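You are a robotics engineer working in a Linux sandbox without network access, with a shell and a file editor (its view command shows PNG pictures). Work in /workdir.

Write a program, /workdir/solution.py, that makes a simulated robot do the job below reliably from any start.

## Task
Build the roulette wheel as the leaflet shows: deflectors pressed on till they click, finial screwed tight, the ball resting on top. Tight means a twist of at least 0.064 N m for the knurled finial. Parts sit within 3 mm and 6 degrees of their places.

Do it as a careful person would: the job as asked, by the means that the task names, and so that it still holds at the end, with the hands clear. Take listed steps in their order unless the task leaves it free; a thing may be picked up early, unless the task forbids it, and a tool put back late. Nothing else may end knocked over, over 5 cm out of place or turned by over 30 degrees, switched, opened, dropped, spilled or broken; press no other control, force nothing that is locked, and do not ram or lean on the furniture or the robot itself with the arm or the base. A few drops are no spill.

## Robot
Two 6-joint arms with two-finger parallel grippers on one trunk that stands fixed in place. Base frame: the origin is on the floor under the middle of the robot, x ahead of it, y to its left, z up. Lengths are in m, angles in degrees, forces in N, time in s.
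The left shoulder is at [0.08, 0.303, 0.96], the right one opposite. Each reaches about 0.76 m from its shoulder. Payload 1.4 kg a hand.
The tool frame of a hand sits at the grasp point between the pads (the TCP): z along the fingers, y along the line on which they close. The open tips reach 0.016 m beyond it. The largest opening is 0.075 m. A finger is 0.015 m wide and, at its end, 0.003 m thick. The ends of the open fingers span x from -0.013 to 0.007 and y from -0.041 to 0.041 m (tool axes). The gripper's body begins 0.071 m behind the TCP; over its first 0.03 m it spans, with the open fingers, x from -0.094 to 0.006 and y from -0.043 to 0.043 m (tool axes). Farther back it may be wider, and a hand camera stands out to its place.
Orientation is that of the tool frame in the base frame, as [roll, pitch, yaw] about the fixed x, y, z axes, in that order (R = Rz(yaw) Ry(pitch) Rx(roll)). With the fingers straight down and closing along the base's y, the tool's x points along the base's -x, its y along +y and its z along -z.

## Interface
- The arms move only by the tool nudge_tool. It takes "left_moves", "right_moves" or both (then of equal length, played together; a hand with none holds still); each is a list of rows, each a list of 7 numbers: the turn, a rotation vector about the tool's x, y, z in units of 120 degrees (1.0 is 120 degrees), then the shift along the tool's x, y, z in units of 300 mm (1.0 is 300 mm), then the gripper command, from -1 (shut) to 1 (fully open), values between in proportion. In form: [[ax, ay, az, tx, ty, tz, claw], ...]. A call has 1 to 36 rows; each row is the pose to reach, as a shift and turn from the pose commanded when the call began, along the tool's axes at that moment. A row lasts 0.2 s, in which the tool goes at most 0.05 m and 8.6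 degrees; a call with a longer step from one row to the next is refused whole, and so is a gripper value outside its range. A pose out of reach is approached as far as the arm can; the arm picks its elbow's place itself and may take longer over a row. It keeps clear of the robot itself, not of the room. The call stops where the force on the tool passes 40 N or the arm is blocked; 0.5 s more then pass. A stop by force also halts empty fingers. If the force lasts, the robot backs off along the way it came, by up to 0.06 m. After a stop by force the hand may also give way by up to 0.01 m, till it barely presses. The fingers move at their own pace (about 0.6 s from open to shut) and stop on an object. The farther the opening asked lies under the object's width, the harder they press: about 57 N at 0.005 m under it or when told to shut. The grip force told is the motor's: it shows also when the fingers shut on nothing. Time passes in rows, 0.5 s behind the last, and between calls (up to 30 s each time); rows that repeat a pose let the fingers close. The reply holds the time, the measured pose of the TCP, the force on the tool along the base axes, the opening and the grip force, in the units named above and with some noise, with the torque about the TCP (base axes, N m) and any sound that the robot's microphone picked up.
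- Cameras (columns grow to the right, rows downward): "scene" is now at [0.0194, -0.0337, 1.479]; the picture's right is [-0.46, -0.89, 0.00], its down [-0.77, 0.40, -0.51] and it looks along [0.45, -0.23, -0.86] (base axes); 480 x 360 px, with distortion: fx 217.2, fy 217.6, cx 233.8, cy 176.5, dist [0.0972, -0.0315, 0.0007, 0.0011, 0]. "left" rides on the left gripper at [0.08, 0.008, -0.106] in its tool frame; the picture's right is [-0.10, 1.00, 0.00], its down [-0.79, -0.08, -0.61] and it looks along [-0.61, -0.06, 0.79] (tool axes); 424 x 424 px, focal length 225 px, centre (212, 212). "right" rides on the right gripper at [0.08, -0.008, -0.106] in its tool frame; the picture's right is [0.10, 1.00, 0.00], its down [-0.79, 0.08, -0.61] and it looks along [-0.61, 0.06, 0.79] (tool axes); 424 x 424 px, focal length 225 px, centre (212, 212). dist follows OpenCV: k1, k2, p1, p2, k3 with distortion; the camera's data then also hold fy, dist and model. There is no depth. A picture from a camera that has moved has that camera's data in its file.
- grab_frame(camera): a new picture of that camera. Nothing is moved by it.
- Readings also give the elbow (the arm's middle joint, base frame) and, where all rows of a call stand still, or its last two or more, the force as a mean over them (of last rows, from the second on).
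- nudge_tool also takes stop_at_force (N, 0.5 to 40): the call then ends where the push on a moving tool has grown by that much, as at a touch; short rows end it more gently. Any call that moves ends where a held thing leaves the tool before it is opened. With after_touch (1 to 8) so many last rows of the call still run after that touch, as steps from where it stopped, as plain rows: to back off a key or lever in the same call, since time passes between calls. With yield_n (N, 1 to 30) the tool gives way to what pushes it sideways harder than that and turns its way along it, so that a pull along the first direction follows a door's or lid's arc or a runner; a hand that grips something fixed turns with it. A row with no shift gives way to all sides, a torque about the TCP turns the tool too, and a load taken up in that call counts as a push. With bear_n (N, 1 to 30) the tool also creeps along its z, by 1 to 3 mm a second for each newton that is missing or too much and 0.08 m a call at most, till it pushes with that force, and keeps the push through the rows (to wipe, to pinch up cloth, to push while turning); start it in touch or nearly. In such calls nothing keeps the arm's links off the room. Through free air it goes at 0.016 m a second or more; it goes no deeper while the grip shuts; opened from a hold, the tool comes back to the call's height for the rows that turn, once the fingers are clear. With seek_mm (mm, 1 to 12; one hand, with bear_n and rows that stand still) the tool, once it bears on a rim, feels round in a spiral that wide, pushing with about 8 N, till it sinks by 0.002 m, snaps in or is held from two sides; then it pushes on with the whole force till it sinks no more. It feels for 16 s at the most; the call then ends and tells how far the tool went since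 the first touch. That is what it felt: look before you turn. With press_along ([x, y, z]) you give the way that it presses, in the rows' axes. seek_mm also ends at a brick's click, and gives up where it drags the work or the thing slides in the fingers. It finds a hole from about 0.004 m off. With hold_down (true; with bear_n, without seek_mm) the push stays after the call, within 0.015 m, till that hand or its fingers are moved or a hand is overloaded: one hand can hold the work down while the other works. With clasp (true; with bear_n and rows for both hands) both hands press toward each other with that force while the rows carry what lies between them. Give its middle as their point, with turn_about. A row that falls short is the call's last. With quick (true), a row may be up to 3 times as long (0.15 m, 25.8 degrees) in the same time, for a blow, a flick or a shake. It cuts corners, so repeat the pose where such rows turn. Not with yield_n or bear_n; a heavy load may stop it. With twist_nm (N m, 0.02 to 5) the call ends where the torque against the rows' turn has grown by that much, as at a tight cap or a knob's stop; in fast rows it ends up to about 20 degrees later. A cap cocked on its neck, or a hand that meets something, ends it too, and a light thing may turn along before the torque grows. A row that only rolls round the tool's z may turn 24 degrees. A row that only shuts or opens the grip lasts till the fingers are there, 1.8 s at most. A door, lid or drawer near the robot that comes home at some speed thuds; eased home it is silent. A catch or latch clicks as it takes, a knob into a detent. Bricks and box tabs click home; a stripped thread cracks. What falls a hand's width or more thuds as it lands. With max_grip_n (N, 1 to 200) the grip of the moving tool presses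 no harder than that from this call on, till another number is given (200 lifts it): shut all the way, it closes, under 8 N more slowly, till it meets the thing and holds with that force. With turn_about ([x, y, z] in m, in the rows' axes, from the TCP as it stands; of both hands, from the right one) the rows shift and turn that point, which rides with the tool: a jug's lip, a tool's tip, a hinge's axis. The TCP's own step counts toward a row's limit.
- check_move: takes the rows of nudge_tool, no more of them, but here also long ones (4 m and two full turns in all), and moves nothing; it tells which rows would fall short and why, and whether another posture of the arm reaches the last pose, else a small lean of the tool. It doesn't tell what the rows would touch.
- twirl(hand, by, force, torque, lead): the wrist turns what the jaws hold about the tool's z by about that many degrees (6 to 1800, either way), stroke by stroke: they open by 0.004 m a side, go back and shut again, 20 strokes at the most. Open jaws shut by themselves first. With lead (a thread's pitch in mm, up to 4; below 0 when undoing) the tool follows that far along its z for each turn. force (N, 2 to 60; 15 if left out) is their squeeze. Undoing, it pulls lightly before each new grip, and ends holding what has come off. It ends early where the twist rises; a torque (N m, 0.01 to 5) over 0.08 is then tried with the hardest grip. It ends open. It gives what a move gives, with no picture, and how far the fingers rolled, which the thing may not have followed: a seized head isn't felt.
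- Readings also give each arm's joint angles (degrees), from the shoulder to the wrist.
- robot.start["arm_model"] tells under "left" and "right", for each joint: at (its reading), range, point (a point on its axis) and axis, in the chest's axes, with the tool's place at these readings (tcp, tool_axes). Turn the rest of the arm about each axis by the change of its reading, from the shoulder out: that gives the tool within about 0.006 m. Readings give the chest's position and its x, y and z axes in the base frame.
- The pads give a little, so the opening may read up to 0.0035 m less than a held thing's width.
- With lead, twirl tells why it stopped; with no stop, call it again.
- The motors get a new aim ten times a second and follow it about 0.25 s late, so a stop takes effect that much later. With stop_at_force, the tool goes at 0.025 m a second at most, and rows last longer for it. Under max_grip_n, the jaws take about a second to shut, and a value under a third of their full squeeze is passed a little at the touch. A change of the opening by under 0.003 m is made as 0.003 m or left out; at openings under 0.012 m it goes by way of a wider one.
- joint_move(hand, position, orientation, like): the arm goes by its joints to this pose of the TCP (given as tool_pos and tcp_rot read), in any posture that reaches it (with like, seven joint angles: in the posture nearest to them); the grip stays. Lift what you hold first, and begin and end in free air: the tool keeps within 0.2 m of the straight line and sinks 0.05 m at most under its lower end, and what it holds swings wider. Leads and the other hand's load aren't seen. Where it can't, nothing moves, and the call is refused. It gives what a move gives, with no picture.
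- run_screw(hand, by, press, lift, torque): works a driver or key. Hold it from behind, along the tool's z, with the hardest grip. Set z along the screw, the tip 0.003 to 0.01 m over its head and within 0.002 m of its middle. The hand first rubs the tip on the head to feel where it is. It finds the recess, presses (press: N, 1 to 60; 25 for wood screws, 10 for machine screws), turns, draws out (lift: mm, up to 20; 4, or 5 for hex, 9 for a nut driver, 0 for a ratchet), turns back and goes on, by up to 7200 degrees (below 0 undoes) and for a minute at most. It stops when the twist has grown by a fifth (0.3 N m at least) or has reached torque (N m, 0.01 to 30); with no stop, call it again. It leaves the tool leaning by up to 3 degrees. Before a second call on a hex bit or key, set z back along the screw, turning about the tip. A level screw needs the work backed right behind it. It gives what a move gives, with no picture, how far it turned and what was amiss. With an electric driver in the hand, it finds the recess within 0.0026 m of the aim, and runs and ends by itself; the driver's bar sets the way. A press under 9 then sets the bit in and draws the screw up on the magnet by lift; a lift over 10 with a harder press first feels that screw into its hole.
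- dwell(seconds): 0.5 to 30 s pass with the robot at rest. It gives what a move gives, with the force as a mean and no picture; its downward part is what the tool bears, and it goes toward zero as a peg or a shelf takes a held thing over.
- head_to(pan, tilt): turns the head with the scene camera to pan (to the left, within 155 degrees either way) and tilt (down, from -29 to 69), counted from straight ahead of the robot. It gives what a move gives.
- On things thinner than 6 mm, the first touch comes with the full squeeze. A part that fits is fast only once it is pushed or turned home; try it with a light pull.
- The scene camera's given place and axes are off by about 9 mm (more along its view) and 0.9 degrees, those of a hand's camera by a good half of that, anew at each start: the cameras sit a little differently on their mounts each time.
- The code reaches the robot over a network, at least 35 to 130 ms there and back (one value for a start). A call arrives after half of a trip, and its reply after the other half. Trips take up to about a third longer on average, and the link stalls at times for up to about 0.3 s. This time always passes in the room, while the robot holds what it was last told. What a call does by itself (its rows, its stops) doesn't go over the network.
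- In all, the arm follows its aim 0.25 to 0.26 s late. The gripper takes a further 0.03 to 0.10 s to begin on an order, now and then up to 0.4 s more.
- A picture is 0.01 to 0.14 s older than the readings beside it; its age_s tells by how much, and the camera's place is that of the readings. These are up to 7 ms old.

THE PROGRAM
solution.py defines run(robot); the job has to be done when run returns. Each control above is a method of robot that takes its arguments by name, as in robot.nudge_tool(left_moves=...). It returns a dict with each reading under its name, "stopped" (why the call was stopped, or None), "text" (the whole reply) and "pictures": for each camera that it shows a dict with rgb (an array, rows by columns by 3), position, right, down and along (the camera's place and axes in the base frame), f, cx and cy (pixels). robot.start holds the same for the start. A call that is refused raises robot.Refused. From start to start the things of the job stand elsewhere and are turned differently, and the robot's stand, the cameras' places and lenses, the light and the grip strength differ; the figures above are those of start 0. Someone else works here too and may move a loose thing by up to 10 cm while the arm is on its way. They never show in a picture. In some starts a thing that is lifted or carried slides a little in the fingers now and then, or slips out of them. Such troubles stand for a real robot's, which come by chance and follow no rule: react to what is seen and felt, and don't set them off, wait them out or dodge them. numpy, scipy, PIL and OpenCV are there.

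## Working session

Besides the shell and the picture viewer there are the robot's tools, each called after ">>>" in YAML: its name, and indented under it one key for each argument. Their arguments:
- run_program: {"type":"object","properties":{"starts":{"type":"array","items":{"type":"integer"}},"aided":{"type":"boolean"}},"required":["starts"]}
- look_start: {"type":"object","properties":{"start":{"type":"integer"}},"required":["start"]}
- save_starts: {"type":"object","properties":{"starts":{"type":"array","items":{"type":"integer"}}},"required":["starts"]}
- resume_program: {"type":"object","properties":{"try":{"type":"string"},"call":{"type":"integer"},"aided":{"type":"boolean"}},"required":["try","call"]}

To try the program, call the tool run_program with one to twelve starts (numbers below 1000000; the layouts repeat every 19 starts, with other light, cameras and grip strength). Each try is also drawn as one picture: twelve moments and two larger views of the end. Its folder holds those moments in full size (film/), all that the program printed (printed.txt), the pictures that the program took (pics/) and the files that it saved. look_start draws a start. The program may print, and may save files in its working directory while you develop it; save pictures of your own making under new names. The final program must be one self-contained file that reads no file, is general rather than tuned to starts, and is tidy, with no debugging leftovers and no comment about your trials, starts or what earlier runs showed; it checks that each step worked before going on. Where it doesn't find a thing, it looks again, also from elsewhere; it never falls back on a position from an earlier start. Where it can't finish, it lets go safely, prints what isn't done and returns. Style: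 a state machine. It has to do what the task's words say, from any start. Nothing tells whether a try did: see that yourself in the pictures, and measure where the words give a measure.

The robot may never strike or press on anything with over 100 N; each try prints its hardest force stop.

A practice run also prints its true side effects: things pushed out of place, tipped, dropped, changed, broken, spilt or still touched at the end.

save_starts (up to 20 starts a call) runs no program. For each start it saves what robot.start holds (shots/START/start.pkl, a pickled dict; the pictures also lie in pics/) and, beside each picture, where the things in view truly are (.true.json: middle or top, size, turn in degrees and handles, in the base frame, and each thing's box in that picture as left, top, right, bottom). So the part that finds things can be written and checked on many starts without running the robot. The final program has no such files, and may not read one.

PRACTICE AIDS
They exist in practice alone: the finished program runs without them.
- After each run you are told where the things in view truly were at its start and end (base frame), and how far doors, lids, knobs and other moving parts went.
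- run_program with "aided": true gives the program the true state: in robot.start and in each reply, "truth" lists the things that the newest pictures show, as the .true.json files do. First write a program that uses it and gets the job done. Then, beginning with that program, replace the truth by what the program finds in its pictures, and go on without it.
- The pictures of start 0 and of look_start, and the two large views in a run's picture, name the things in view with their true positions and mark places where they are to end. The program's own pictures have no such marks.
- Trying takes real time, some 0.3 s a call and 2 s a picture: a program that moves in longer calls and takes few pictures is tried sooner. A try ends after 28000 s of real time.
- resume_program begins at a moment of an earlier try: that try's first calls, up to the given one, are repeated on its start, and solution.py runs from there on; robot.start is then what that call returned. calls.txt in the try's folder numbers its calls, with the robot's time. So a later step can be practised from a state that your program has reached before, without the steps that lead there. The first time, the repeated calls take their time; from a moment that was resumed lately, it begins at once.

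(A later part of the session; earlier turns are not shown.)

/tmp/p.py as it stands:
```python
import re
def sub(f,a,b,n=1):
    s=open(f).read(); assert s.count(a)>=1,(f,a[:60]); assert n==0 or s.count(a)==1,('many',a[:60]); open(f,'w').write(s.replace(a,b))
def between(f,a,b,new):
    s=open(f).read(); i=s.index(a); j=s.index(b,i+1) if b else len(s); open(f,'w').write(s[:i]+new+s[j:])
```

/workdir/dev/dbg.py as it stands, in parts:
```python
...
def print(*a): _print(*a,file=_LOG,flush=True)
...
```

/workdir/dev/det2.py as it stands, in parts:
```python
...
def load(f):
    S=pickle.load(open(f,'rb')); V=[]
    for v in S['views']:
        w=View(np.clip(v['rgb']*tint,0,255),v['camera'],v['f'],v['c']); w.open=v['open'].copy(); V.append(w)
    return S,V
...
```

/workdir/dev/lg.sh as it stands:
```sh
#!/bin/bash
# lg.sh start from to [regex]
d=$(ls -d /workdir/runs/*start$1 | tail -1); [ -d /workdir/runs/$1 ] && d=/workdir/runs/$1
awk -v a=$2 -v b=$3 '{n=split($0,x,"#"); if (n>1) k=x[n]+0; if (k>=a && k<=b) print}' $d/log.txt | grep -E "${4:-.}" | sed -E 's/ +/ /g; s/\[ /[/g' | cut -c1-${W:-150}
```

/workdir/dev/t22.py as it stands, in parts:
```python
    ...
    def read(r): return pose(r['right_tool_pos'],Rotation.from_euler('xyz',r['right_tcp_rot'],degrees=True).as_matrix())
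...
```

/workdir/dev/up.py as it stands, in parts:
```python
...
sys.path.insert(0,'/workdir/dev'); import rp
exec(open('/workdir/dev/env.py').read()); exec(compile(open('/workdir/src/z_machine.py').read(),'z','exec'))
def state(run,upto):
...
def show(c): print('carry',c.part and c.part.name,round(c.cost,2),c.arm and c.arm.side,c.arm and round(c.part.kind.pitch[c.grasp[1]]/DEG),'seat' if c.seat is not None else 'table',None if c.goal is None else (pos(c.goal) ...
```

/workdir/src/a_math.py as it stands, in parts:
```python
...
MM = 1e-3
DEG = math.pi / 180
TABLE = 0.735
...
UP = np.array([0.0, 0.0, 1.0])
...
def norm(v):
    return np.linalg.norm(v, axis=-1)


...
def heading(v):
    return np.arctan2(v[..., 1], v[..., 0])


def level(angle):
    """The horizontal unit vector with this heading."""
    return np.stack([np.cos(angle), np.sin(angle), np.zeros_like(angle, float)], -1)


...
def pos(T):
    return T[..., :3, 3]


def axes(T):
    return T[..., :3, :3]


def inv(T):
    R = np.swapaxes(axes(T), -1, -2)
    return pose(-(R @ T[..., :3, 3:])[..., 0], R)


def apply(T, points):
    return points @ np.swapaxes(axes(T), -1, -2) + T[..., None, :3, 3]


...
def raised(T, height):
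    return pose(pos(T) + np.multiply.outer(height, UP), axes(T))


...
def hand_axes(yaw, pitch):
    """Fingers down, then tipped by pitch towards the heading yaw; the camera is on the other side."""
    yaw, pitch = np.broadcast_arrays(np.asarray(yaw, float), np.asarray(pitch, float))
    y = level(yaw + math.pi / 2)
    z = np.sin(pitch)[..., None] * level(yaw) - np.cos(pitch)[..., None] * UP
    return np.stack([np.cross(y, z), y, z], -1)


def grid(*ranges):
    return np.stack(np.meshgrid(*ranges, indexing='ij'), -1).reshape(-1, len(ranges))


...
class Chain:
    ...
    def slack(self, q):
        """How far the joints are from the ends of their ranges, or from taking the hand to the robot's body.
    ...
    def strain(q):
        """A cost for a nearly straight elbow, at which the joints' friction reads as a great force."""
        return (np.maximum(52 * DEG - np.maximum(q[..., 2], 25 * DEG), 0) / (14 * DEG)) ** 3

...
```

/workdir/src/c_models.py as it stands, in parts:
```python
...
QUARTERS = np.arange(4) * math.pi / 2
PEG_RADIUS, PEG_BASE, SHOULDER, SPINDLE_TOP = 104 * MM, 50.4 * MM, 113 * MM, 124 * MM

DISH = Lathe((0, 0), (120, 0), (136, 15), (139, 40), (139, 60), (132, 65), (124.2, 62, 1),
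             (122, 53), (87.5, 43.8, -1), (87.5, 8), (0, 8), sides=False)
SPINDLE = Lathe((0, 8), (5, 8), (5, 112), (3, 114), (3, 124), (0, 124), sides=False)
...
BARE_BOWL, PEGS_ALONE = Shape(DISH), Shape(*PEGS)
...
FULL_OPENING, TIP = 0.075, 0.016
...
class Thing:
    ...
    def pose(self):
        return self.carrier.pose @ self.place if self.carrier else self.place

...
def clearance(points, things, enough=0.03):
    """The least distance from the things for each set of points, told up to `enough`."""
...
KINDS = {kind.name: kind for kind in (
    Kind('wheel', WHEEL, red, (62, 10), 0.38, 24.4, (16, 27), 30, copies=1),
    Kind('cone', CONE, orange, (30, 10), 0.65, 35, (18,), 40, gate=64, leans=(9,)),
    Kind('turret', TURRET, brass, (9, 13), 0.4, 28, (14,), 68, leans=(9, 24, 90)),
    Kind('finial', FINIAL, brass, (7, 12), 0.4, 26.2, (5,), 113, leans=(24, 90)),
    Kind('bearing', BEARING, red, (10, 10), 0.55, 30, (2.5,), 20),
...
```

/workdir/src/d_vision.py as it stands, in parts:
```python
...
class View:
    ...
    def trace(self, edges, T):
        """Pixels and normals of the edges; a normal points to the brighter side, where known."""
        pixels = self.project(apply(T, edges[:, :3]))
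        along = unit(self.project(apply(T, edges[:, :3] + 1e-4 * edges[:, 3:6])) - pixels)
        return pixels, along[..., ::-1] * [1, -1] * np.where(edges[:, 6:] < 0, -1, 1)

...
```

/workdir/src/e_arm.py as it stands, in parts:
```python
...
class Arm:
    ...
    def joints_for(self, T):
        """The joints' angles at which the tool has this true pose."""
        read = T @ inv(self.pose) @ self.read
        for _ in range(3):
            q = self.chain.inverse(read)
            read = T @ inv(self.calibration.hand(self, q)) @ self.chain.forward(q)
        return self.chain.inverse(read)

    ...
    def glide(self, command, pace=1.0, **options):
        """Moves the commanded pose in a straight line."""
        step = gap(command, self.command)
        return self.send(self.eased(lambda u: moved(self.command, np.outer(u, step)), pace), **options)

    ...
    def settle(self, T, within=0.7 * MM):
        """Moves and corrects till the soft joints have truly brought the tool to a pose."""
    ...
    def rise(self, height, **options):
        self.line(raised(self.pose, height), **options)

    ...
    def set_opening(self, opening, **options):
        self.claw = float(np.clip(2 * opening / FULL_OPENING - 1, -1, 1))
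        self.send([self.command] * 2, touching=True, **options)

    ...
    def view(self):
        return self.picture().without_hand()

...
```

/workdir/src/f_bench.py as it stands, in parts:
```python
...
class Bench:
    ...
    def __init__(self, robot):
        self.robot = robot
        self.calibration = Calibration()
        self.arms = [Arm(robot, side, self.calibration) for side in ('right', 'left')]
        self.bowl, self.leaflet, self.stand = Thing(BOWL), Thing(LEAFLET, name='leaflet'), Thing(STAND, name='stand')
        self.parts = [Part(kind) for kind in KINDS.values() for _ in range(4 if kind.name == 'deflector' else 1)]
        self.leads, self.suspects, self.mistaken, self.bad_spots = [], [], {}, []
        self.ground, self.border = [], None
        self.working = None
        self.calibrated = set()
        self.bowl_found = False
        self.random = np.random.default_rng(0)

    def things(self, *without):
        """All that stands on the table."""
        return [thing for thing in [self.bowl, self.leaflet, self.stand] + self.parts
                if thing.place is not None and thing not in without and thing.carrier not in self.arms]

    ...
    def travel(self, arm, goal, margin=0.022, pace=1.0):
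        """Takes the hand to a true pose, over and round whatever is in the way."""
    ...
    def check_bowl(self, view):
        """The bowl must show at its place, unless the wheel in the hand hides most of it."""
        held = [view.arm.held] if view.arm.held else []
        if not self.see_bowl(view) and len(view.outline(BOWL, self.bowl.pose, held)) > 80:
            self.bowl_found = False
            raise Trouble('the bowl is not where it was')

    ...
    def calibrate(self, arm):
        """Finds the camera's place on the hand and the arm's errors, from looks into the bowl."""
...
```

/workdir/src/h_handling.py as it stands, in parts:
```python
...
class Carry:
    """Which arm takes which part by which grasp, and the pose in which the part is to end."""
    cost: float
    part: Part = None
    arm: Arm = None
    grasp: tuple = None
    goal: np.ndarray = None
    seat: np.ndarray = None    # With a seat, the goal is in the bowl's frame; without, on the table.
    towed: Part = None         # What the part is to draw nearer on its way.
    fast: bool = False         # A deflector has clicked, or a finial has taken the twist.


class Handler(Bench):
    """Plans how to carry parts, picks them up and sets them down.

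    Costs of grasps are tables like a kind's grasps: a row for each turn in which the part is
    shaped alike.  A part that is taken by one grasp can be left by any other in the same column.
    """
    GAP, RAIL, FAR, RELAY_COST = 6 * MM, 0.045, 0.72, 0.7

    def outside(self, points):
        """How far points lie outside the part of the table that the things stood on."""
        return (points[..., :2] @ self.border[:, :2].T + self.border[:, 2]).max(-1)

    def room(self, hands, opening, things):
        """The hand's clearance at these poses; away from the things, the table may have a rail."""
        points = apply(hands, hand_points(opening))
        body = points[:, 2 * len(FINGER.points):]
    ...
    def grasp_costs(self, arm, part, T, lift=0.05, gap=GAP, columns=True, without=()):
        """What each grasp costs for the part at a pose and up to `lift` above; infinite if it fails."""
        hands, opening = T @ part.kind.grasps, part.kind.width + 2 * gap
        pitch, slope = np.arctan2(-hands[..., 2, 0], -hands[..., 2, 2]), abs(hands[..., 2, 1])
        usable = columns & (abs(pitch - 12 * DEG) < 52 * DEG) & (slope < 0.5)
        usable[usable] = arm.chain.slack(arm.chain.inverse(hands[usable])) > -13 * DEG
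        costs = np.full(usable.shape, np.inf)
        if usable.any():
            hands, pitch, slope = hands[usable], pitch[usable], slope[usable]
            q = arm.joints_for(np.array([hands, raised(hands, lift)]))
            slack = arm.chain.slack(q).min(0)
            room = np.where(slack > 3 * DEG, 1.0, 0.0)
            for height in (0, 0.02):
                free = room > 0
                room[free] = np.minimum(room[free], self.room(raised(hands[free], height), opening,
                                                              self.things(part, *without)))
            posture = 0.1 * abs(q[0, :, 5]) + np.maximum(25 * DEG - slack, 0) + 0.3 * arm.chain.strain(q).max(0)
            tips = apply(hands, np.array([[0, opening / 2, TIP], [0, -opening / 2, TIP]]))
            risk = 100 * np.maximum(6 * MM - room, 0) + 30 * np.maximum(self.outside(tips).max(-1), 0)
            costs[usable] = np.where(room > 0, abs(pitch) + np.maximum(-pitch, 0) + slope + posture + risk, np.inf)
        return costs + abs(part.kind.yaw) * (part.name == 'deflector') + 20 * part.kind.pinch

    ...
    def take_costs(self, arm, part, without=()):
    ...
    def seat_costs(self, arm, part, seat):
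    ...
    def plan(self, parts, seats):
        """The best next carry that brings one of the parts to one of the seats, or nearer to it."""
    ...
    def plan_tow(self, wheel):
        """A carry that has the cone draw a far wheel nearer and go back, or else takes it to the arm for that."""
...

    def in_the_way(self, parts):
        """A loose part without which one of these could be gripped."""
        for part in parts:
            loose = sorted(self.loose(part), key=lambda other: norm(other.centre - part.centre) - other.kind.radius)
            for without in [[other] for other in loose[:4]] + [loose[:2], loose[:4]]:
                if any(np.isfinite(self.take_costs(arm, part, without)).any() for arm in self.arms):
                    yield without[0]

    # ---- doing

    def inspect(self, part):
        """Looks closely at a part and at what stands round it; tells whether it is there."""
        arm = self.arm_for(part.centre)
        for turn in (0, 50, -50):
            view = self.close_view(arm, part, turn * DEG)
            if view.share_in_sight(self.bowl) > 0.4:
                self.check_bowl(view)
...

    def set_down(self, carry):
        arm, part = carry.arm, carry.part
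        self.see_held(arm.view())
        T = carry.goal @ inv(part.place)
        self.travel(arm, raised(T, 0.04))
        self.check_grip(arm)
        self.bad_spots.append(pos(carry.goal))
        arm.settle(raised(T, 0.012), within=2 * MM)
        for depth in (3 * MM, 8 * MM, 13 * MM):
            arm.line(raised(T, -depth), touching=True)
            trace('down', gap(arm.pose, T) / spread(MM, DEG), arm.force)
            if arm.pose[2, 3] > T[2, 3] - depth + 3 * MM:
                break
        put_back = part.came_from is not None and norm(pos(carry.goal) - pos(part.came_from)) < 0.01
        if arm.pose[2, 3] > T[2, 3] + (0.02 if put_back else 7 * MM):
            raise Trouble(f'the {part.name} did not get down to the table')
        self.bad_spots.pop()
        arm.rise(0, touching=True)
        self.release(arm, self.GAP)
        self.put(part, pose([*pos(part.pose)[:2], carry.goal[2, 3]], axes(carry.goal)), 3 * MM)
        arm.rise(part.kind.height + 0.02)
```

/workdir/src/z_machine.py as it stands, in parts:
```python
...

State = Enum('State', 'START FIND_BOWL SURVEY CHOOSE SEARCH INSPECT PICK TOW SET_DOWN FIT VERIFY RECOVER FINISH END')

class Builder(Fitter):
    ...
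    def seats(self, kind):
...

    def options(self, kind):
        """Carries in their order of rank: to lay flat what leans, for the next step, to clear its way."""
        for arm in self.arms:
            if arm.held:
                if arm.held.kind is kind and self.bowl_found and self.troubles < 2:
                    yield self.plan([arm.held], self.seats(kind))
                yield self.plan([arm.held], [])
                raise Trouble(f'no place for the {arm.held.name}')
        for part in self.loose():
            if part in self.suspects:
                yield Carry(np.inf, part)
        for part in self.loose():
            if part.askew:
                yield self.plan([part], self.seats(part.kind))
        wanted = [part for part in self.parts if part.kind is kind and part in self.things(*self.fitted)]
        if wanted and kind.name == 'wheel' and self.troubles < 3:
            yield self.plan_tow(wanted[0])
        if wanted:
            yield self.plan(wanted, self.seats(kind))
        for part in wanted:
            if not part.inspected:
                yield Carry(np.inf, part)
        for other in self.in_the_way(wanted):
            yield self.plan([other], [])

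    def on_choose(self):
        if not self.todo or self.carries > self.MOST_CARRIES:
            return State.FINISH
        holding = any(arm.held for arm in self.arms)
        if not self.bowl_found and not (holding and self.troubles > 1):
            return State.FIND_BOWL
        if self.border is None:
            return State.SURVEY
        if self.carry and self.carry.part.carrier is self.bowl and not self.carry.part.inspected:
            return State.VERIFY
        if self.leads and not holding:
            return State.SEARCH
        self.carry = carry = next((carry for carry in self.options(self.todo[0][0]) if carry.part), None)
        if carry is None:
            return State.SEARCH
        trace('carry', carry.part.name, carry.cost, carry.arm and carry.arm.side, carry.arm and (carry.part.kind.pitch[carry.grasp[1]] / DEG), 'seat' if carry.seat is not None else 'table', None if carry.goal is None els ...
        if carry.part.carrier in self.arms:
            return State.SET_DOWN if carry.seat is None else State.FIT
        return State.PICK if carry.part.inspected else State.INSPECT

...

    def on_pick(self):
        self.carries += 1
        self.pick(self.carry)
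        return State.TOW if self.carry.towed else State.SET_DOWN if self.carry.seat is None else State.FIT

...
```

```bash
cd /workdir; cat > /tmp/e.py <<'E'
exec(open('dev/p.py').read())
H='src/h_handling.py'; Z='src/z_machine.py'
sub(H,'''    GAP, RAIL, FAR, RELAY_COST = 6 * MM, 0.045, 0.72, 0.7
''','''    GAP, RAIL, FAR, RELAY_COST, MOST_SHIFT = 6 * MM, 0.045, 0.72, 0.7, 0.038
''')
sub(H,'''room = np.where(slack > 3 * DEG, 1.0, 0.0)''','''room = np.where(slack > DEG, 1.0, 0.0)''')
sub(H,'''            posture = 0.1 * abs(q[0, :, 5]) + np.maximum(25 * DEG - slack, 0) + 0.3 * arm.chain.strain(q).max(0)
''','''            posture = (0.1 * abs(q[0, :, 5]) + np.maximum(25 * DEG - slack, 0) + 5 * np.maximum(3 - slack / DEG, 0)
                       + 0.3 * arm.chain.strain(q).max(0))
''')
between(H,'    def in_the_way(self, parts):','    # ---- doing','''    def take_cost(self, parts, without=()):
        return min(self.take_costs(arm, part, without).min() for arm in self.arms for part in parts)

    def in_the_way(self, parts):
        """A loose part without which one of these could be gripped."""
        for part in parts if np.isinf(self.take_cost(parts)) else ():
            loose = sorted(self.loose(part), key=lambda other: norm(other.centre - part.centre) - other.kind.radius)
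            for without in [[other] for other in loose[:4]] + [loose[:2], loose[:4]]:
                if np.isfinite(self.take_cost([part], without)):
                    yield without[0]

    def rim_grips(self, pull, effort):
        """For each arm, the best way to hold the bowl's rim so that a pull does not turn the bowl."""
        turn, side, pitch = grid(np.arange(0, 360, 10), [-90, 90], [-15, 0, 15, 30]).T * DEG
        R = hand_axes(heading(pull) + turn + side, pitch)
        tips = pos(self.bowl.pose) + RIM_RADIUS * level(heading(pull) + turn) + RIM_BASE * UP
        hands = pose(tips - TIP * R[..., 2], R)
        free = self.room(hands, RIM_WIDTH + 2 * self.GAP, self.things()) > MM
        for arm in self.arms:
            q = arm.joints_for(np.array([hands, raised(hands, 0.04), pose(pull) @ hands]))
            costs = effort + 4 * abs(np.sin(turn)) - 0.5 * np.cos(turn) + abs(pitch) + arm.chain.strain(q).max(0)
            costs[~free | (arm.chain.slack(q).min(0) < 8 * DEG)] = np.inf
            yield Carry(costs.min(), self.bowl, arm, inv(self.bowl.pose) @ hands[costs.argmin()],
                        pose(pull) @ self.bowl.pose)

    def plan_shift(self, parts, seats):
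        """A way to draw the bowl a little aside, if it bars all grasps of the parts or a seat is out of reach."""
        def effort():
            return self.take_cost(parts) + max(min(self.seat_costs(arm, parts[0], seat).min() for arm in self.arms)
                                               for seat in seats)

        now, carries = self.bowl.pose, [Carry(np.inf)]
        others = [thing for thing in self.things(self.bowl) if not thing.carrier]
        pulls = self.MOST_SHIFT * level(np.arange(0, 360, 20) * DEG) - self.bowl_shift
        for pull in pulls if np.isinf(effort()) else ():
            self.bowl.place = pose(pull) @ now
            cost = effort() if clearance(apply(self.bowl.pose, BARE_BOWL.points), others) > 0.01 else np.inf
            self.bowl.place = now
            if np.isfinite(cost):
                carries += self.rim_grips(pull, cost)
        return min(carries, key=lambda carry: carry.cost)

''')
sub(H,'''    def set_down(self, carry):
''','''    def shift(self, carry):
        """Draws the bowl along the table by its rim.  The soft arm trails, so it pulls on till it is there."""
        arm, tips = carry.arm, pose([0, 0, TIP])
        self.calibrate(arm)
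        self.travel(arm, raised(self.bowl.pose @ carry.grasp, 0.04))
        arm.set_opening(RIM_WIDTH + 2 * self.GAP)
        for height in (0.015, 0):
            self.check_bowl(arm.view())
            arm.settle(raised(self.bowl.pose @ carry.grasp, height), 1.5 * MM)
        arm.set_opening(0, max_grip_n=200)
        start, pull = pos(arm.pose @ tips), pos(carry.goal) - pos(self.bowl.pose)
        for _ in range(8 if abs(arm.opening - RIM_WIDTH) < 6 * MM else 0):
            rest = (start + pull - pos(arm.pose @ tips)) * [1, 1, 0]
            trace('shift', rest / MM, arm.opening / MM, arm.force, (pos(arm.pose @ tips) - start)[2] / MM)
            if norm(rest) < 5 * MM or not arm.glide(pose(0.8 * rest) @ arm.command, 0.2, touching=True):
                break
        arm.rise(0, touching=True)
        shift = (pos(arm.pose @ tips) - start) * [1, 1, 0]
        self.bowl.place, self.bowl_shift = pose(shift) @ self.bowl.pose, self.bowl_shift + shift
        self.bowl_found = False
        arm.set_opening(RIM_WIDTH + 2 * self.GAP)
        arm.rise(0.04)

    def set_down(self, carry):
''')
sub(H,'''    grasp: tuple = None
''','''    grasp: tuple = None        # An index into the part's grasps; for the bowl, the hand's pose in its frame.
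''')
sub('src/c_models.py','''124 * MM

DISH''','''124 * MM
RIM_RADIUS, RIM_BASE, RIM_WIDTH = 130.5 * MM, 55 * MM, 17 * MM

DISH''')
sub('src/f_bench.py','''        self.bowl_found = False
        self.random''','''        self.bowl_found, self.bowl_shift = False, np.zeros(3)
        self.random''')
sub(Z,"""State = Enum('State', 'START FIND_BOWL SURVEY CHOOSE SEARCH INSPECT PICK TOW SET_DOWN FIT VERIFY RECOVER FINISH END')""",
"""State = Enum('State', 'START FIND_BOWL SURVEY CHOOSE SEARCH INSPECT SHIFT_BOWL PICK TOW SET_DOWN FIT VERIFY '
                      'RECOVER FINISH END')""")
sub(Z,'''        if wanted and kind.name == 'wheel' and self.troubles < 3:
            yield self.plan_tow(wanted[0])
        if wanted:
            yield self.plan(wanted, self.seats(kind))
''','''        if not wanted:
            return
        if kind.name == 'wheel' and self.troubles < 3:
            yield self.plan_tow(wanted[0])
        yield self.plan(wanted, self.seats(kind))
''')
sub(Z,'''            yield self.plan([other], [])

''','''            yield self.plan([other], [])
        yield self.plan_shift(wanted, self.seats(kind))

''')
sub(Z,'''        trace('carry', carry.part.name''','''        if carry.part is self.bowl:
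            return State.SHIFT_BOWL
        trace('carry', carry.part.name''')
sub(Z,'''    def on_pick(self):
''','''    def on_shift_bowl(self):
        self.carries += 3
        self.shift(self.carry)
        return State.FIND_BOWL

    def on_pick(self):
''')
E
python3 /tmp/e.py; ./mk.sh dbg; cat > /tmp/t3.py <<'E'
exec(open('/workdir/dev/up.py').read())
B=state('061_start82',307); show(B.plan([p for p in B.loose() if p.name=='deflector'],B.seats(KINDS['deflector'])))
B=state('061_start74',404); p=part(B,'spacer'); t=time.time(); c=B.plan_shift([p],B.seats(p.kind)); print(c.cost,c.arm.side,pos(c.goal)-pos(B.bowl.pose),pos(B.bowl.pose@c.grasp)-pos(B.bowl.pose),c.arm.joints_for(B.bowl.pose@c.grasp)/DEG,time.time()-t)
B.bowl.place=c.goal; show(B.plan([p],B.seats(p.kind)))
for run,k,xy in (('061_start75',83,(0.30,-0.32)),('061_start72',95,(0.3,-0.38)),('061_start83',88,(0.63,-0.02)),('061_start70',78,(0.63,0.05))):
    B=state(run,k); B.bowl.place=pose([*xy,TABLE],axes(B.bowl.pose)); P=[p for p in B.loose() if p.name=='deflector']; c=B.plan_shift(P,B.seats(P[0].kind))
    print(run,c.cost,c.part and (c.arm.side,pos(c.goal)-pos(B.bowl.pose),pos(B.bowl.pose@c.grasp)-pos(B.bowl.pose),c.arm.joints_for(B.bowl.pose@c.grasp)/DEG))
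E
OMP_NUM_THREADS=1 python3 /tmp/t3.py
```

```text
2470 solution.py
carry deflector 12.29 left -35 table (array([0.26, 0.22, 0.73]), 0)
1.5820901325333323 right [-0.04  0.    0.  ] [-0.13  0.    0.07] [ 10.    29.45 109.18  39.32  -0.04 -78.  ] 2.4035379886627197
carry spacer 3.18 right 29 seat (array([0.  , 0.  , 0.01]), 0)
061_start75 1.7456184767259333 ('right', array([0.04, 0.  , 0.  ]), array([0.13, 0.  , 0.07]), array([-10.11,  32.81, 103.01,  41.55,   1.13,  80.42]))
061_start72 1.5303224947395089 ('right', array([0.04, 0.  , 0.  ]), array([0.13, 0.  , 0.07]), array([-18.3 ,  34.72,  99.18,  39.63,   0.73,  69.22]))
061_start83 6.0890531317142 ('right', array([-0.04,  0.  ,  0.  ]), array([-0.13, -0.02,  0.07]), array([ 26.2 ,  59.23,  55.39,  63.53,   0.36, 104.18]))
061_start70 7.131772057787116 ('left', array([-0.04,  0.01,  0.  ]), array([-0.12,  0.04,  0.07]), array([-18.92,  57.75,  58.8 ,  62.98,  -1.67, -91.42]))
```

```bash
cd /workdir; W=140 dev/lg.sh 70 205 228 | head -60; echo; grep -n -B1 -A1 -E "^(220|264)[ :.]" runs/061_start70/calls.txt | cut -c1-200
```

```text
STATE FIT 11 227.10 cpu 81 #205
held 0.70 44 [0.06 0.05 0.05 0.09 -0.11 -0.44] #208
see bowl 1.25 118 0.09 [0.13 0.05 -0.03 -0.01 0.02 -0.02] #208
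aligned 18.00 [0.65 -0.15 1.56 -0.25 0.23 0.03] #209
held 0.68 42 [-0.04 0.1 0.05 -0.01 -0.16 -0.25] #210
see bowl 1.11 134 0.48 [0.34 0.13 0.41 0.01 0.01 0.09] #210
held 0.47 44 [0.02 0.1 0.07 0.11 -0.05 0.51] #217
see bowl 1.03 130 0.90 [-0.31 -0.1 -0.05 0.07 0.09 0.05] #217
dab 0 [0.84 -0.18 4.69] [0. 0. 0.] [-4.7 0.8 -0.5] #217
rests [-0.78 1.65 5.51] #217
lower 0.00 [-1.67 3.02 -0.48] [0.6 -0.3 6.1] None #218
lower 0.00 [-0.43 1.5 2.51] [0. 0.1 -0.1] None #219
 HEARD snap call 220
 STOPPED stopped in row 14 (left hand): the arm was blocked; the commanded pose is now th call 220
lower 0.00 [-0.82 1.64 1.13] [-1. 1. 3.2] snap stopped in row 14 (left hand): the arm was blocked; the commanded pose is now the measured on
STATE VERIFY 11 227.10 cpu 82 #223
see bowl 1.24 115 0.57 [0.05 -0.35 0.58 -0.1 0. -0.03] #224
height deflector 0.70 1.00 #224
 TRUTH diamond deflector [-0. 103.24 55. ] yaw 180.0 tilt 0
 TRUTH diamond deflector [-104.65 -0. 55. ] yaw 180.0 tilt 0
STATE CHOOSE 10 227.10 cpu 82 #224
carry deflector 7.37 right 45.00 seat [0.1 0. 0.05] #224
STATE INSPECT 10 227.10 cpu 83 #224
see deflector 0.50 89 1.51 [1.28 -0.55 -2.18 -0.68 -0.26 -0.33] #226
see turret 1.56 139 2.51 [0.41 -0.12 -0.39 0.65 -0.76 0. ] #226
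STATE CHOOSE 10 227.10 cpu 83 #226
carry deflector 7.36 right 45.00 seat [0.1 0. 0.05] #226
STATE PICK 10 227.10 cpu 84 #226

219-219 429.0 s nudge_tool
220:220 432.9 s nudge_tool
221-221 433.8 s nudge_tool
--
263-263 500.3 s nudge_tool
264:264 504.2 s nudge_tool
265-265 505.0 s nudge_tool
```

```bash
cd /workdir; for s in 70 71 72 73 75 76 78 83; do echo "== $s"; grep -n -E "^[A-Z_]+: |STOPPED|not where|No close" runs/061_start$s/log.txt | cut -c1-120; done
```

```text
== 70
165:PICK: the deflector does not show under the hand
173:The deflector is not where it seemed to be.
280:   STOPPED stopped in row 14 (left hand): the arm was blocked; the commanded pose is now th call 220
316:   STOPPED stopped in row 14 (right hand): the arm was blocked; the commanded pose is now t call 264
489:FIT: the wheel sticks on the spindle
692:   STOPPED stopped in row 3 (left hand): the torque grew by the amount asked; the commanded call 750
718:   STOPPED stopped in row 5 (left hand): the torque grew by the amount asked; the commanded call 906
720:   STOPPED stopped in row 5 (left hand): the torque grew by the amount asked; the commanded call 912
== 71
568:   STOPPED stopped in row 8 (right hand): the torque grew by the amount asked; the commande call 563
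580:   STOPPED stopped in row 21 (right hand): the torque grew by the amount asked; the command call 620
582:   STOPPED stopped in row 3 (right hand): the torque grew by the amount asked; the commande call 625
== 72
402:The wheel is not where it seemed to be.
645:   STOPPED stopped in row 3 (right hand): the torque grew by the amount asked; the commande call 665
648:FIT: something is in the way of the right hand
659:VERIFY: the finial is not at its seat
685:   STOPPED stopped in row 20 (right hand): the torque grew by the amount asked; the command call 744
687:   STOPPED stopped in row 3 (right hand): the torque grew by the amount asked; the commande call 749
== 73
136:The deflector is not where it seemed to be.
626:   STOPPED stopped in row 11 (right hand): the torque grew by the amount asked; the command call 564
638:   STOPPED stopped in row 17 (right hand): the torque grew by the amount asked; the command call 619
640:   STOPPED stopped in row 4 (right hand): the torque grew by the amount asked; the commande call 626
== 75
410:VERIFY: the wheel is not at its seat
595:   STOPPED stopped in row 3 (right hand): the torque grew by the amount asked; the commande call 562
608:   STOPPED stopped in row 13 (right hand): the torque grew by the amount asked; the command call 622
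610:   STOPPED stopped in row 4 (right hand): the torque grew by the amount asked; the commande call 627
== 76
592:   STOPPED stopped in row 8 (right hand): the torque grew by the amount asked; the commande call 565
604:   STOPPED stopped in row 20 (right hand): the torque grew by the amount asked; the command call 619
606:   STOPPED stopped in row 4 (right hand): the torque grew by the amount asked; the commande call 623
== 78
668:   STOPPED stopped in row 3 (left hand): the torque grew by the amount asked; the commanded call 746
689:   STOPPED stopped in row 24 (left hand): the torque grew by the amount asked; the commande call 879
691:   STOPPED stopped in row 4 (left hand): the torque grew by the amount asked; the commanded call 885
719:FIT: something is in the way of the right hand
733:FIT: something is in the way of the right hand
== 83
5:FIND_BOWL: the left camera did not see the bowl where it was
286:   STOPPED stopped in row 16 (left hand): the arm was blocked; the commanded pose is now th call 246
346:   STOPPED stopped in row 15 (right hand): the arm was blocked; the commanded pose is now t call 321
350:   STOPPED stopped in row 22 (right hand): the arm was blocked; the commanded pose is now t call 323
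473:VERIFY: the bearing is not at its seat
496:VERIFY: the bearing is not at its seat
519:VERIFY: the bearing is not at its seat
598:FIT: the wheel sticks on the spindle
605:VERIFY: the wheel is not at its seat
729:   STOPPED stopped in row 7 (left hand): the held thing left the tool; the commanded pose i call 821
730:PICK: the cross slipped out of the fingers
960:   STOPPED stopped in row 13 (right hand): the torque grew by the amount asked; the command call 1302
962:   STOPPED stopped in row 3 (right hand): the torque grew by the amount asked; the commande call 1308
```

```bash
cd /workdir; sed -n 455,530p runs/061_start83/log.txt | sed -E 's/ +/ /g; s/\[ /[/g' | cut -c1-120; echo; sed -n 708,748p runs/061_start78/log.txt | sed -E 's/ +/ /g; s/\[ /[/g' | cut -c1-120
```

```text
wriggle 86.00 [0.46 0.17 87.91] [-1.2 -0.8 -0.8] #476
lower 72.91 [0.88 0.53 86.99] [-1.5 -0.8 4.5] snap None #477
lower 72.91 [0.23 -0.23 75.09] [-2.8 -1.7 0. ] snap None #478
lower 60.09 [0.36 0.14 65.68] [4.5 2.5 -0.6] snap None #479
lower 58.09 [0.47 -0.43 57.09] [-0.9 0.4 -2.1] snap None #480
lower 42.09 [0.93 0.09 56.18] [-0.2 0.3 5.3] snap None #481
lower 38.09 [0.24 0.07 43.11] [0.1 0.6 0.6] snap None #482
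lower 28.11 [0.08 0.32 34.51] [1.4 0.2 0.6] snap None #483
lower 22.11 [0.35 0.11 24.93] [-1.8 -0.2 -0.9] snap None #484
lower 19.50 [0.39 0.37 24.83] [-2.3 0.5 0.2] snap None #485
STATE VERIFY 8 785.30 cpu 94 #488
see bowl 1.45 120 0.96 [-0.73 0.11 0.3 -0.02 0.08 -0.02] #489
height bearing 0.95 26.00 #489
see bowl 1.33 177 1.49 [-0.4 0.71 -0.78 -0.08 0.13 -0.04] #492
height bearing 0.79 25.50 #492
see bowl 1.41 171 0.57 [-0.08 0.12 0.54 0.07 0.05 -0. ] #494
height bearing 0.74 25.00 #494
 TRUTH ball bearing [0. 0. 50.] yaw -32.0 tilt 2
VERIFY: the bearing is not at its seat
STATE RECOVER 8 792.90 cpu 95 #494
STATE CHOOSE 8 795.30 cpu 95 #495
carry bearing 3.86 left 41.00 seat [0. 0. 0.02] #495
STATE PICK 8 795.30 cpu 96 #495
see bowl 1.52 121 6.09 [-1.29 0.78 0.6 0.02 0.11 -0.01] #500
settled [1.55 3.34 0.01 -0.01 -0.04 -0.1 ] #501
see bowl 1.49 129 2.81 [-0.87 -0.4 0.01 0.02 -0.02 -0.09] #502
settled [-0.58 -0.14 -0.4 0.2 0.03 0.21] #504
see bowl 1.41 124 2.42 [-0.56 0.41 -0.23 0.04 0.02 0.01] #505
settled [0.43 -0.58 -0.2 -0.2 -0.11 0.1 ] #507
see bowl 1.43 119 2.45 [0.52 0.15 0.39 -0.03 -0.12 0.03] #508
gripped 28.50 49.90 [-1.1 0.72 -1.16 -0.11 -0.08 0.14] #509
STATE FIT 8 801.80 cpu 97 #509
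lower 19.50 [-0.3 -0.61 24.4 ] [-3.7 1.7 4.2] snap None #511
STATE VERIFY 8 801.80 cpu 97 #514
see bowl 1.55 118 0.26 [-0.11 -0.12 -0.27 0.04 -0.02 -0.03] #515
height bearing 0.99 25.00 #515
see bowl 1.44 178 1.20 [-0.25 -0.48 0.92 -0.12 -0.02 0.05] #517
height bearing 0.83 25.00 #517
see bowl 1.45 177 2.72 [-0.41 -0.29 1.21 -0.17 -0.15 -0.06] #519
height bearing 0.87 26.00 #519
 TRUTH ball bearing [0. 0. 50.] yaw -32.0 tilt 2
VERIFY: the bearing is not at its seat
STATE RECOVER 8 801.80 cpu 98 #519
STATE CHOOSE 8 801.80 cpu 98 #520
carry bearing 4.48 right 37.00 seat [0. 0. 0.02] #520
STATE PICK 8 801.80 cpu 98 #520
see bowl 1.42 127 1.23 [-0.65 -0.23 0.05 0.03 0.09 -0.09] #525
settled [-2.93 -0.03 -1.86 -0.44 0.16 -0.17] #527
see bowl 1.42 128 0.49 [-0.02 -0.28 -0.09 -0.02 0.05 -0.09] #528
settled [0.26 0.83 1.48 0.06 0. -0.03] #529
see bowl 1.40 130 1.88 [0.02 -0.28 -0.32 -0.04 0.11 -0.1 ] #530
settled [0.24 -0.48 -0.23 0.08 -0.05 -0.07] #531
see bowl 1.42 119 0.31 [0.01 0.04 -0.05 -0.05 0.01 0.01] #532
gripped 28.20 50.00 [-0.36 0.31 -0.34 0.14 -0.03 -0.12] #533
STATE FIT 8 856.40 cpu 99 #533
lower 19.50 [0.07 0.42 25.67] [-1.1 -0.9 4.8] snap None #535
STATE VERIFY 8 863.10 cpu 99 #538
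see bowl 1.52 114 0.42 [-0.22 0.73 0.12 0.02 -0.04 0.06] #539
height bearing 1.06 25.50 #539
see bowl 1.37 175 0.59 [-0.22 0.36 -0.54 -0.09 0.04 -0.01] #542
height bearing 0.83 25.50 #542
see bowl 1.39 176 0.74 [-0.58 0.11 -0.31 0.06 0.14 -0.04] #544
height bearing 0.79 25.00 #544
 TRUTH ball bearing [0. 0. 50.] yaw -32.0 tilt 2
VERIFY: the bearing is not at its seat
STATE RECOVER 8 870.80 cpu 101 #544
STATE CHOOSE 8 873.40 cpu 101 #545
carry bearing 5.42 left 45.00 seat [0. 0. 0.02] #545
STATE PICK 8 873.40 cpu 101 #545
see bowl 1.50 130 2.63 [-1.05 -0.04 0.39 -0.03 0.06 -0.05] #550
settled [-1.55 2.8 -1.54 -0.06 0.11 -0.08] #551
see bowl 1.48 128 0.86 [-0.33 0.15 -0.05 0.01 -0.03 -0.02] #552
settled [1.38 -0.22 0.3 -0.2 -0.23 0.15] #554
see bowl 1.46 122 0.50 [-0.17 -0.07 0.19 0.02 0.01 -0.01] #555
settled [-0.26 0.3 0.15 -0.06 -0.25 -0.04] #556
see bowl 1.34 137 1.11 [-0.22 0.12 -0.39 -0.02 0.07 -0.02] #557

see ball 1.45 31 0.86 [-0.72 -0.52 -0.2 0.24 -0.02 -0.03] #901
settled [-0.7 0.09 -0.41 0. 0.1 0.01] #902
see ball 1.45 31 1.49 [-0.15 -0.18 0.61 0.15 0.3 -0.01] #903
gripped 15.80 14.30 [-4.69 -0.82 -2.46 0.19 -0.66 -0.03] #904
STATE FIT 1 1723.80 cpu 167 #905
held 1.39 15 [-3.97 0.08 -1.21 0.01 0.03 -0.09] #908
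see bowl 1.42 117 1.67 [-0.03 0.21 0.97 -0.01 -0.18 0.05] #908
aligned 12.00 [-0.97 0.41 0.29 0. -0.06 -0.02] #910
held 1.43 15 [-3.92 0.01 -1.25 0. 0.03 -0.02] #911
see bowl 1.37 124 0.55 [-0.35 -0.17 -0.05 0.01 -0.03 0. ] #911
blocked 3.26 [-3.1 -1.3 5. ] #916
FIT: something is in the way of the right hand
STATE RECOVER 1 1735.70 cpu 168 #916
STATE CHOOSE 1 1737.70 cpu 168 #917
carry ball 1.81 right 33.00 seat [0. 0. 0.13] #917
STATE FIT 1 1737.70 cpu 168 #917
held 0.89 15 [-4.66 0.1 -1.54 0.01 0.02 -0.08] #919
see bowl 1.37 121 2.15 [-0.36 -0.38 -0.3 -0.01 -0.11 0.04] #919
aligned 12.00 [-0.01 -0.32 -0.56 0.07 0.01 -0.05] #920
held 0.66 16 [-2.75 -0. -0.83 0. 0.05 -0.04] #921
see bowl 1.41 121 0.28 [-0.09 -0.21 0.09 -0.02 -0.04 -0.01] #921
aligned 4.00 [1.54 0.72 3.93 0.3 -0.41 0.06] #928
held 0.66 16 [-3.07 0.11 -0.95 0.02 0.05 -0.16] #929
see bowl 1.28 134 6.68 [-0.81 -0.41 -1.65 -0.04 0.06 -0. ] #929
blocked 3.55 [-0.7 -0.7 10.1] #931
FIT: something is in the way of the right hand
STATE RECOVER 1 1749.10 cpu 169 #931
STATE CHOOSE 1 1750.90 cpu 169 #932
carry ball 1.87 right 33.00 table [0.67 -0.19 0.74] #932
STATE SET_DOWN 1 1750.90 cpu 169 #932
held 0.66 16 [-2.95 0.06 -0.89 0.01 0.05 -0.11] #933
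down [1.41 -0.5 -2.41 0.03 -0.22 -0.08] [2.4 0.4 0.1] #937
down [1.49 -0.49 -2.7 0.03 -0.21 -0.08] [-0.8 -0.6 2.5] #938
STATE CHOOSE 1 1763.40 cpu 169 #941
carry ball 2.93 right 33.00 seat [0. 0. 0.13] #941
STATE INSPECT 1 1763.40 cpu 170 #941
see ball 1.48 26 0.40 [-2.69 -1.55 2.85 0.02 -0.02 -0.07] #943
STATE CHOOSE 1 1764.50 cpu 170 #943
carry ball 2.85 right 33.00 seat [0. 0. 0.13] #943
STATE PICK 1 1764.50 cpu 170 #943
see ball 1.48 27 1.90 [-3.37 -0.73 0.23 0.03 -0.09 -0.06] #946
```

```bash
cd /workdir; sed -n 530,540p runs/061_start83/log.txt | sed -E 's/ +/ /g; s/\[ /[/g' | cut -c1-120; sed -n 700,709p runs/061_start78/log.txt | sed -E 's/ +/ /g; s/\[ /[/g' | cut -c1-120; sed -n 749,770p runs/061_start78/log.txt | sed -E 's/ +/ /g; s/\[ /[/g' | cut -c1-120; python3 - <<'E'
import pickle,numpy as np
s,log,_=pickle.load(open('/workdir/runs/061_start78/log.pkl','rb'))
for i in range(896,906):
    n,kw,r,_=log[i]; 
    print(i+1,n,len(kw.get('right_moves',[])),r.get('right_tool_pos'),r.get('right_joint angles'),r.get('right_force'),[t['centre'] for t in r.get('truth') or [] if t['name']=='roulette ball'])
E
```

```text
see bowl 1.34 137 1.11 [-0.22 0.12 -0.39 -0.02 0.07 -0.02] #557
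gripped 26.70 49.90 [-1.21 -0.16 0.73 0.4 -0.12 -0.13] #558
STATE FIT 8 879.70 cpu 102 #558
lower 19.50 [-0.06 0.6 19.31] [0.8 -0.7 0.8] snap None #560
STATE VERIFY 8 879.70 cpu 102 #563
see bowl 1.50 114 0.75 [0.15 -0.61 0.7 0.02 -0.09 -0.06] #564
height bearing 1.04 -2.00 #564
 TRUTH ball bearing [0. 0. 25.] yaw -25.0 tilt 0
STATE CHOOSE 7 879.70 cpu 102 #564
carry wheel 8.21 right 53.00 seat [0. 0. 0.03] #564
STATE INSPECT 7 879.70 cpu 103 #564
see ball 1.49 26 3.38 [-3.92 -2.28 0.01 0.21 0.1 -0.11] #893
STATE CHOOSE 1 1711.10 cpu 166 #893
carry ball 2.74 right 33.00 seat [0. 0. 0.13] #893
STATE PICK 1 1711.10 cpu 167 #893
see ball 1.48 27 0.83 [-2.97 -1.15 2.14 0.13 -0.02 -0.04] #896
settled [-0.6 -0.23 1.78 -0.01 0.14 0.08] #897
see ball 1.48 29 0.77 [-2.18 -0.93 1.19 0.21 -0.01 -0.03] #898
settled [-0.18 -0.13 -1.25 -0.01 0.04 0.02] #900
see ball 1.45 31 0.86 [-0.72 -0.52 -0.2 0.24 -0.02 -0.03] #901
settled [-0.7 0.09 -0.41 0. 0.1 0.01] #902
settled [-3. 0.62 -2.62 -0.17 0.39 0.07] #947
see ball 1.47 29 3.51 [-1.14 1.29 -0.74 -0.48 -0.17 0.1 ] #948
settled [0.1 -0.59 0.39 -0.16 0.03 0.03] #949
see ball 1.47 30 1.01 [0.01 0.56 -0.03 -0.44 -0.09 0.03] #950
settled [0.59 -0.26 1.05 0.09 -0.09 0.08] #951
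see ball 1.44 31 0.31 [0.74 0.36 -0.29 -0.27 -0. 0.01] #952
gripped 15.00 12.10 [-1.47 -0.09 -0.26 0.27 -0.12 0.02] #953
STATE FIT 1 1776.10 cpu 171 #954
held 1.17 13 [-2.55 0.15 -0.77 0.02 0.02 -0.16] #957
see bowl 1.41 114 1.88 [0.98 0.72 1.73 0.18 -0.25 -0. ] #957
aligned 12.00 [0.11 -0.71 -1.02 -0.08 0.12 0.09] #960
held 1.17 13 [-2.52 0.17 -0.79 0.02 0.02 -0.19] #961
see bowl 1.30 132 3.65 [-1.15 -0.6 -1.3 -0.09 0.11 -0.02] #961
aligned 4.00 [-0.77 -0.36 -1.97 -0.02 0.18 -0.07] #968
held 1.33 14 [-2.24 0.02 -0.66 0. 0.02 -0.02] #969
see bowl 1.41 121 3.58 [0.6 -1.19 0.53 -0.09 -0.13 -0.07] #969
aligned 4.00 [-0.05 -0.33 -0.52 -0.13 0.12 -0.05] #975
lower -3.00 [1.58 1.29 1.38] [1.8 1.1 1.1] snap None #976
STATE VERIFY 1 1800.50 cpu 172 #979
see bowl 1.44 101 0.58 [-0.19 -0.09 -0.07 -0.01 -0.08 0.01] #980
height ball 1.34 -1.00 #980
 TRUTH ball bearing [0.71 0.71 25. ] yaw 155.0 tilt 0
897 nudge_tool 6 [0.6659, -0.1929, 0.7907] [10.9, 69.3, 0.0, 43.6, 32.9, 91.9, -5.7] [0.3, 0.7, 0.3] [[0.669, -0.195, 0.753]]
898 grab_frame 0 None None None [[0.669, -0.195, 0.753]]
899 nudge_tool 5 [0.6674, -0.1932, 0.7754] [11.0, 70.6, 0.0, 44.7, 30.1, 92.4, -5.7] [0.7, 0.7, 0.0] [[0.669, -0.195, 0.753]]
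900 nudge_tool 1 [0.6662, -0.1932, 0.7726] [10.9, 70.7, 0.0, 44.8, 30.1, 91.9, -5.6] [-5.0, -0.4, -0.2] [[0.669, -0.195, 0.753]]
901 grab_frame 0 None None None [[0.669, -0.195, 0.753]]
902 nudge_tool 1 [0.6655, -0.1928, 0.769] [11.0, 70.9, 0.0, 45.3, 29.6, 91.9, -5.6] [0.3, 0.3, 0.9] [[0.669, -0.195, 0.753]]
903 grab_frame 0 None None None [[0.669, -0.195, 0.753]]
904 nudge_tool 2 [0.6638, -0.1927, 0.7652] [10.9, 71.4, 0.0, 45.1, 29.8, 91.7, -5.5] [-1.1, -0.2, -0.3] [[0.67, -0.194, 0.756]]
905 nudge_tool 7 [0.6645, -0.1938, 0.8039] [10.8, 69.0, 0.0, 40.8, 36.7, 91.6, -5.5] [4.9, 1.2, -0.2] [[0.67, -0.194, 0.794]]
906 nudge_tool 12 [0.5291, 0.0012, 0.9407] [34.4, 46.6, 0.0, 51.8, 48.5, 95.9, 1.7] [0.3, 1.3, 0.5] [[0.535, -0.001, 0.929]]
```

```bash
cd /workdir; sed -n 452,515p runs/061_start70/log.txt | sed -E 's/ +/ /g; s/\[ /[/g' | cut -c1-110 | grep -v "see bowl"; echo; sed -n 560,625p runs/061_start83/log.txt | sed -E 's/ +/ /g; s/\[ /[/g' | cut -c1-110 | grep -v "see bowl"
```

```text
held 0.67 285 [-1.57 -0.07 0.18 0.02 -1.1 -0.37] #426
dab 0 [0.71 0.99 88.59] [-0. 0. 0.] [-0.6 0.3 -1.4] #426
rests [0.71 0.99 88.59] #426
held 0.67 285 [-1.58 -0.01 0.2 0.01 -1.14 -0.35] #427
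wriggle 76.00 [1.25 0.47 81.41] [-1.6 -0.8 1.4] #432
lower 66.41 [2.35 0.51 80.57] [-2.1 -1.5 2.7] snap None #433
lower 86.00 [4.06 0.19 85.53] [-4.7 -2.3 -2. ] snap None #437
lower 86.00 [-2.32 1.02 89.6 ] [2.7 1. -1.3] snap None #438
lower 86.00 [0.5 4.02 87.74] [-4.5 -3.7 -1.8] snap None #439
lower 86.00 [0.19 -2.32 87.53] [2.1 0.6 -2.2] snap None #440
centre [0.61 0.73 0. ] #440
wriggle 76.00 [1.34 0.76 81.67] [-1.8 -0.8 1. ] #448
lower 66.67 [3.37 1.01 81.24] [-1.5 -2.3 2.7] snap None #449
lower 86.00 [4.67 0.72 87.57] [-5. -2.1 -2.6] snap None #452
lower 86.00 [-1.27 0.31 88.25] [6.4 3.1 -3.7] snap None #453
lower 86.00 [0.73 3.73 87.6 ] [-1.8 -2.9 -0.5] snap None #454
lower 86.00 [-0.39 -2.22 87.04] [1.9 1.7 -2.2] snap None #455
centre [0.93 0.63 0. ] #455
wriggle 76.00 [0.74 -0.54 80.98] [-1.4 -1.1 2.2] #460
lower 65.98 [3.27 1.07 79.84] [-3.7 -2.1 3.1] snap None #461
held 0.44 286 [-0.89 0.38 -0.64 0.09 1.07 -1.49] #462
wriggle 76.00 [2.07 1.18 81.9 ] [-0.5 0.2 -1.5] #465
lower 66.90 [1.93 1.45 74.23] [-0.6 -1.2 3.4] snap None #466
lower 60.90 [1.47 1.28 73.03] [-2. -1. -0.5] snap None #467
lower 60.90 [1.11 1.23 72.28] [-5. -3.6 0.7] snap None #468
lower 57.28 [1.2 1.28 72.09] [-2.8 -2.4 3.1] snap None #469
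lower 49.28 [1.75 1.82 70.76] [-8. -4.4 5.9] snap None #470
lower 49.28 [1.88 1.58 70.6 ] [-4.3 -3.2 3.6] snap None #471
lower 55.60 [1.5 1.57 70.9 ] [-1.8 -1.3 0.3] snap None #472
lower 47.60 [1.82 1.36 69.53] [-6.8 -3.6 3. ] snap None #473
lower 47.60 [1.49 1.52 68.73] [-6.2 -2.7 6.4] snap None #474
lower 53.73 [1.47 1.52 69.23] [-5.9 -3.2 2.9] snap None #475
lower 45.73 [1.56 1.77 67.49] [-9.8 -6.7 4.5] snap None #476
lower 45.73 [1.44 1.3 66.41] [-6.4 -3.3 4.1] snap None #477
FIT: the wheel sticks on the spindle
STATE RECOVER 7 839.60 cpu 119 #480
STATE CHOOSE 7 840.40 cpu 119 #481
STATE VERIFY 7 840.40 cpu 119 #481
height wheel 1.28 6.00 #482
height wheel 0.84 0.00 #485
 TRUTH numbered wheel [0. 0. 47.] yaw 1.0 tilt 0
STATE CHOOSE 6 845.00 cpu 120 #485
carry cone 2.08 right 33.00 seat [0. 0. 0.04] #485
STATE INSPECT 6 845.00 cpu 121 #485
see cone 1.29 211 1.44 [-1.06 -0.54 1.37 0.12 -0.26 -0.02] #488
see cross 0.61 146 9.33 [3.45 1.24 -5.95 0.2 -0.07 0.03] #488
STATE CHOOSE 6 852.10 cpu 121 #488
carry cone 2.08 right 33.00 seat [0. 0. 0.04] #488
STATE PICK 6 852.10 cpu 122 #488
see cone 1.28 214 1.55 [-0.03 0.78 0.59 -0.18 0.22 0.02] #492
settled [1.35 -1.04 3.52 0.92 0. -0.05] #493
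see cone 1.18 233 3.55 [-0.24 -0.07 0.04 -0.26 0.47 -0.01] #494
settled [0.2 -0.32 -0.32 -0.09 -0.17 -0.16] #497
see cone 1.10 236 3.01 [0.27 -0.35 -0.17 -0.21 0.37 -0.05] #498
settled [0.12 -0.45 -0.28 -0.19 0.09 -0.06] #503
see cone 1.09 233 1.48 [-0.05 0.4 0.3 -0.1 0.13 0.02] #504
gripped 34.00 51.70 [-0.19 0.09 -0.08 0.04 -0.02 -0.1 ] #505
STATE FIT 6 884.60 cpu 123 #506
held 0.78 188 [-0.2 -0.11 -0.07 0.02 -1.17 -0.21] #509

held 0.72 281 [0.97 0.35 0.02 -0.02 -0.33 0.38] #596
dab 0 [-0.21 -1.28 87.63] [-0. 0. 0.] [-2.9 -0.5 -2.3] #596
rests [-0.21 -1.28 87.63] #596
held 0.70 282 [0.98 0.36 0.03 -0.02 -0.33 0.32] #597
wriggle 76.00 [1.53 1.34 81.31] [0.1 0.5 -1.3] #604
lower 66.31 [3.34 2.37 79.98] [-2.6 -1.3 0.3] snap None #605
lower 86.00 [3.58 1.27 87.12] [-3. -0.6 -2. ] snap None #610
lower 86.00 [-4.49 -0.05 89.77] [1.9 -0.1 -2.8] snap None #611
lower 86.00 [-1.64 2.68 87.75] [-2.9 -2.6 -2.1] snap None #612
lower 86.00 [-2.21 -3.06 86.75] [1.4 0.5 -2.1] snap None #613
centre [-1.19 0.21 0. ] #613
wriggle 76.00 [1.55 0.82 83.41] [-5. -2.4 2.5] #621
lower 68.41 [3.2 1.71 83.09] [-1.9 -1. 4.5] snap None #622
lower 86.00 [4.3 -0.65 83.46] [-3.8 -1.2 -1.7] snap None #625
lower 86.00 [-1.54 -0.09 88.33] [2.9 0.8 -1.4] snap None #626
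lower 86.00 [0.92 3.45 85.41] [-2.1 -2.3 -1.3] snap None #627
lower 86.00 [0.5 -2.85 84.48] [1.3 2.7 -1.6] snap None #628
centre [1.05 -0.03 0. ] #628
wriggle 76.00 [0.64 0.61 81.79] [-0.5 -0.4 0.2] #631
lower 66.79 [2.8 1.63 81.25] [-1.6 -0.8 2.5] snap None #632
held 0.72 281 [1.5 0.37 -0.08 0.01 -0.51 -0.21] #633
wriggle 76.00 [1.34 0.77 78.15] [0.1 0.2 -2.9] #641
lower 63.15 [1.46 0.74 69.73] [0.7 0.7 -0.5] snap None #642
lower 57.15 [1.83 0.69 60.23] [-0.3 0.8 -0.9] snap None #643
lower 57.15 [1.82 0.67 59.21] [0.1 -0.5 -2.1] snap None #644
lower 44.21 [1.98 0.99 51.41] [0.4 -0.3 0. ] snap None #645
lower 36.21 [2.03 0.91 44.32] [-0.5 0.1 -2.3] snap None #646
lower 36.21 [2.15 1.1 42.39] [-1.2 -1.7 -1.6] snap None #647
lower 27.39 [1.84 0.83 34.36] [0.1 0.3 -0.7] snap None #648
lower 19.39 [2.22 0.88 27.88] [0.4 0.9 -1.4] snap None #649
lower 19.39 [2.14 0.88 26.46] [-2.5 -1.8 -2.7] snap None #650
lower 11.46 [1.87 1.02 19.66] [0.8 -0.7 -2.1] snap None #651
lower 3.46 [2.12 0.88 11.24] [1.7 0.6 -2.5] snap None #652
lower 3.46 [2.13 0.68 10.47] [-2.1 -2.4 -1.3] snap None #653
FIT: the wheel sticks on the spindle
STATE RECOVER 7 1048.50 cpu 108 #656
STATE CHOOSE 7 1049.40 cpu 108 #657
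STATE VERIFY 7 1049.40 cpu 108 #657
height wheel 1.26 0.00 #658
 TRUTH numbered wheel [0. 0. 47.] yaw 91.0 tilt 0
VERIFY: the wheel is not at its seat
STATE RECOVER 7 1049.40 cpu 108 #658
STATE CHOOSE 7 1050.70 cpu 108 #659
carry wheel 5.18 right 49.00 seat [0. 0. 0.03] #659
STATE PICK 7 1050.70 cpu 109 #659
settled [-3.09 -1.27 -4.69 -0.29 0.48 0.01] #664
settled [0.41 0.23 0.32 0.02 0.04 0.01] #670
settled [-1.08 -0.87 -2.85 0.01 0.17 -0.13] #678
gripped 23.40 49.80 [-5.26 -1.54 -1.14 0.18 -0.55 -0.38] #680
STATE FIT 7 1073.60 cpu 110 #680
lower -4.00 [-2.61 -0.33 1.35] [-0.7 -2. 0.6] snap None #682
STATE VERIFY 7 1083.70 cpu 110 #685
height wheel 0.84 0.50 #686
 TRUTH numbered wheel [0. 0. 47.] yaw 2.0 tilt 0
STATE CHOOSE 6 1083.70 cpu 110 #686
carry cone 3.25 right 37.00 seat [0. 0. 0.04] #686
```

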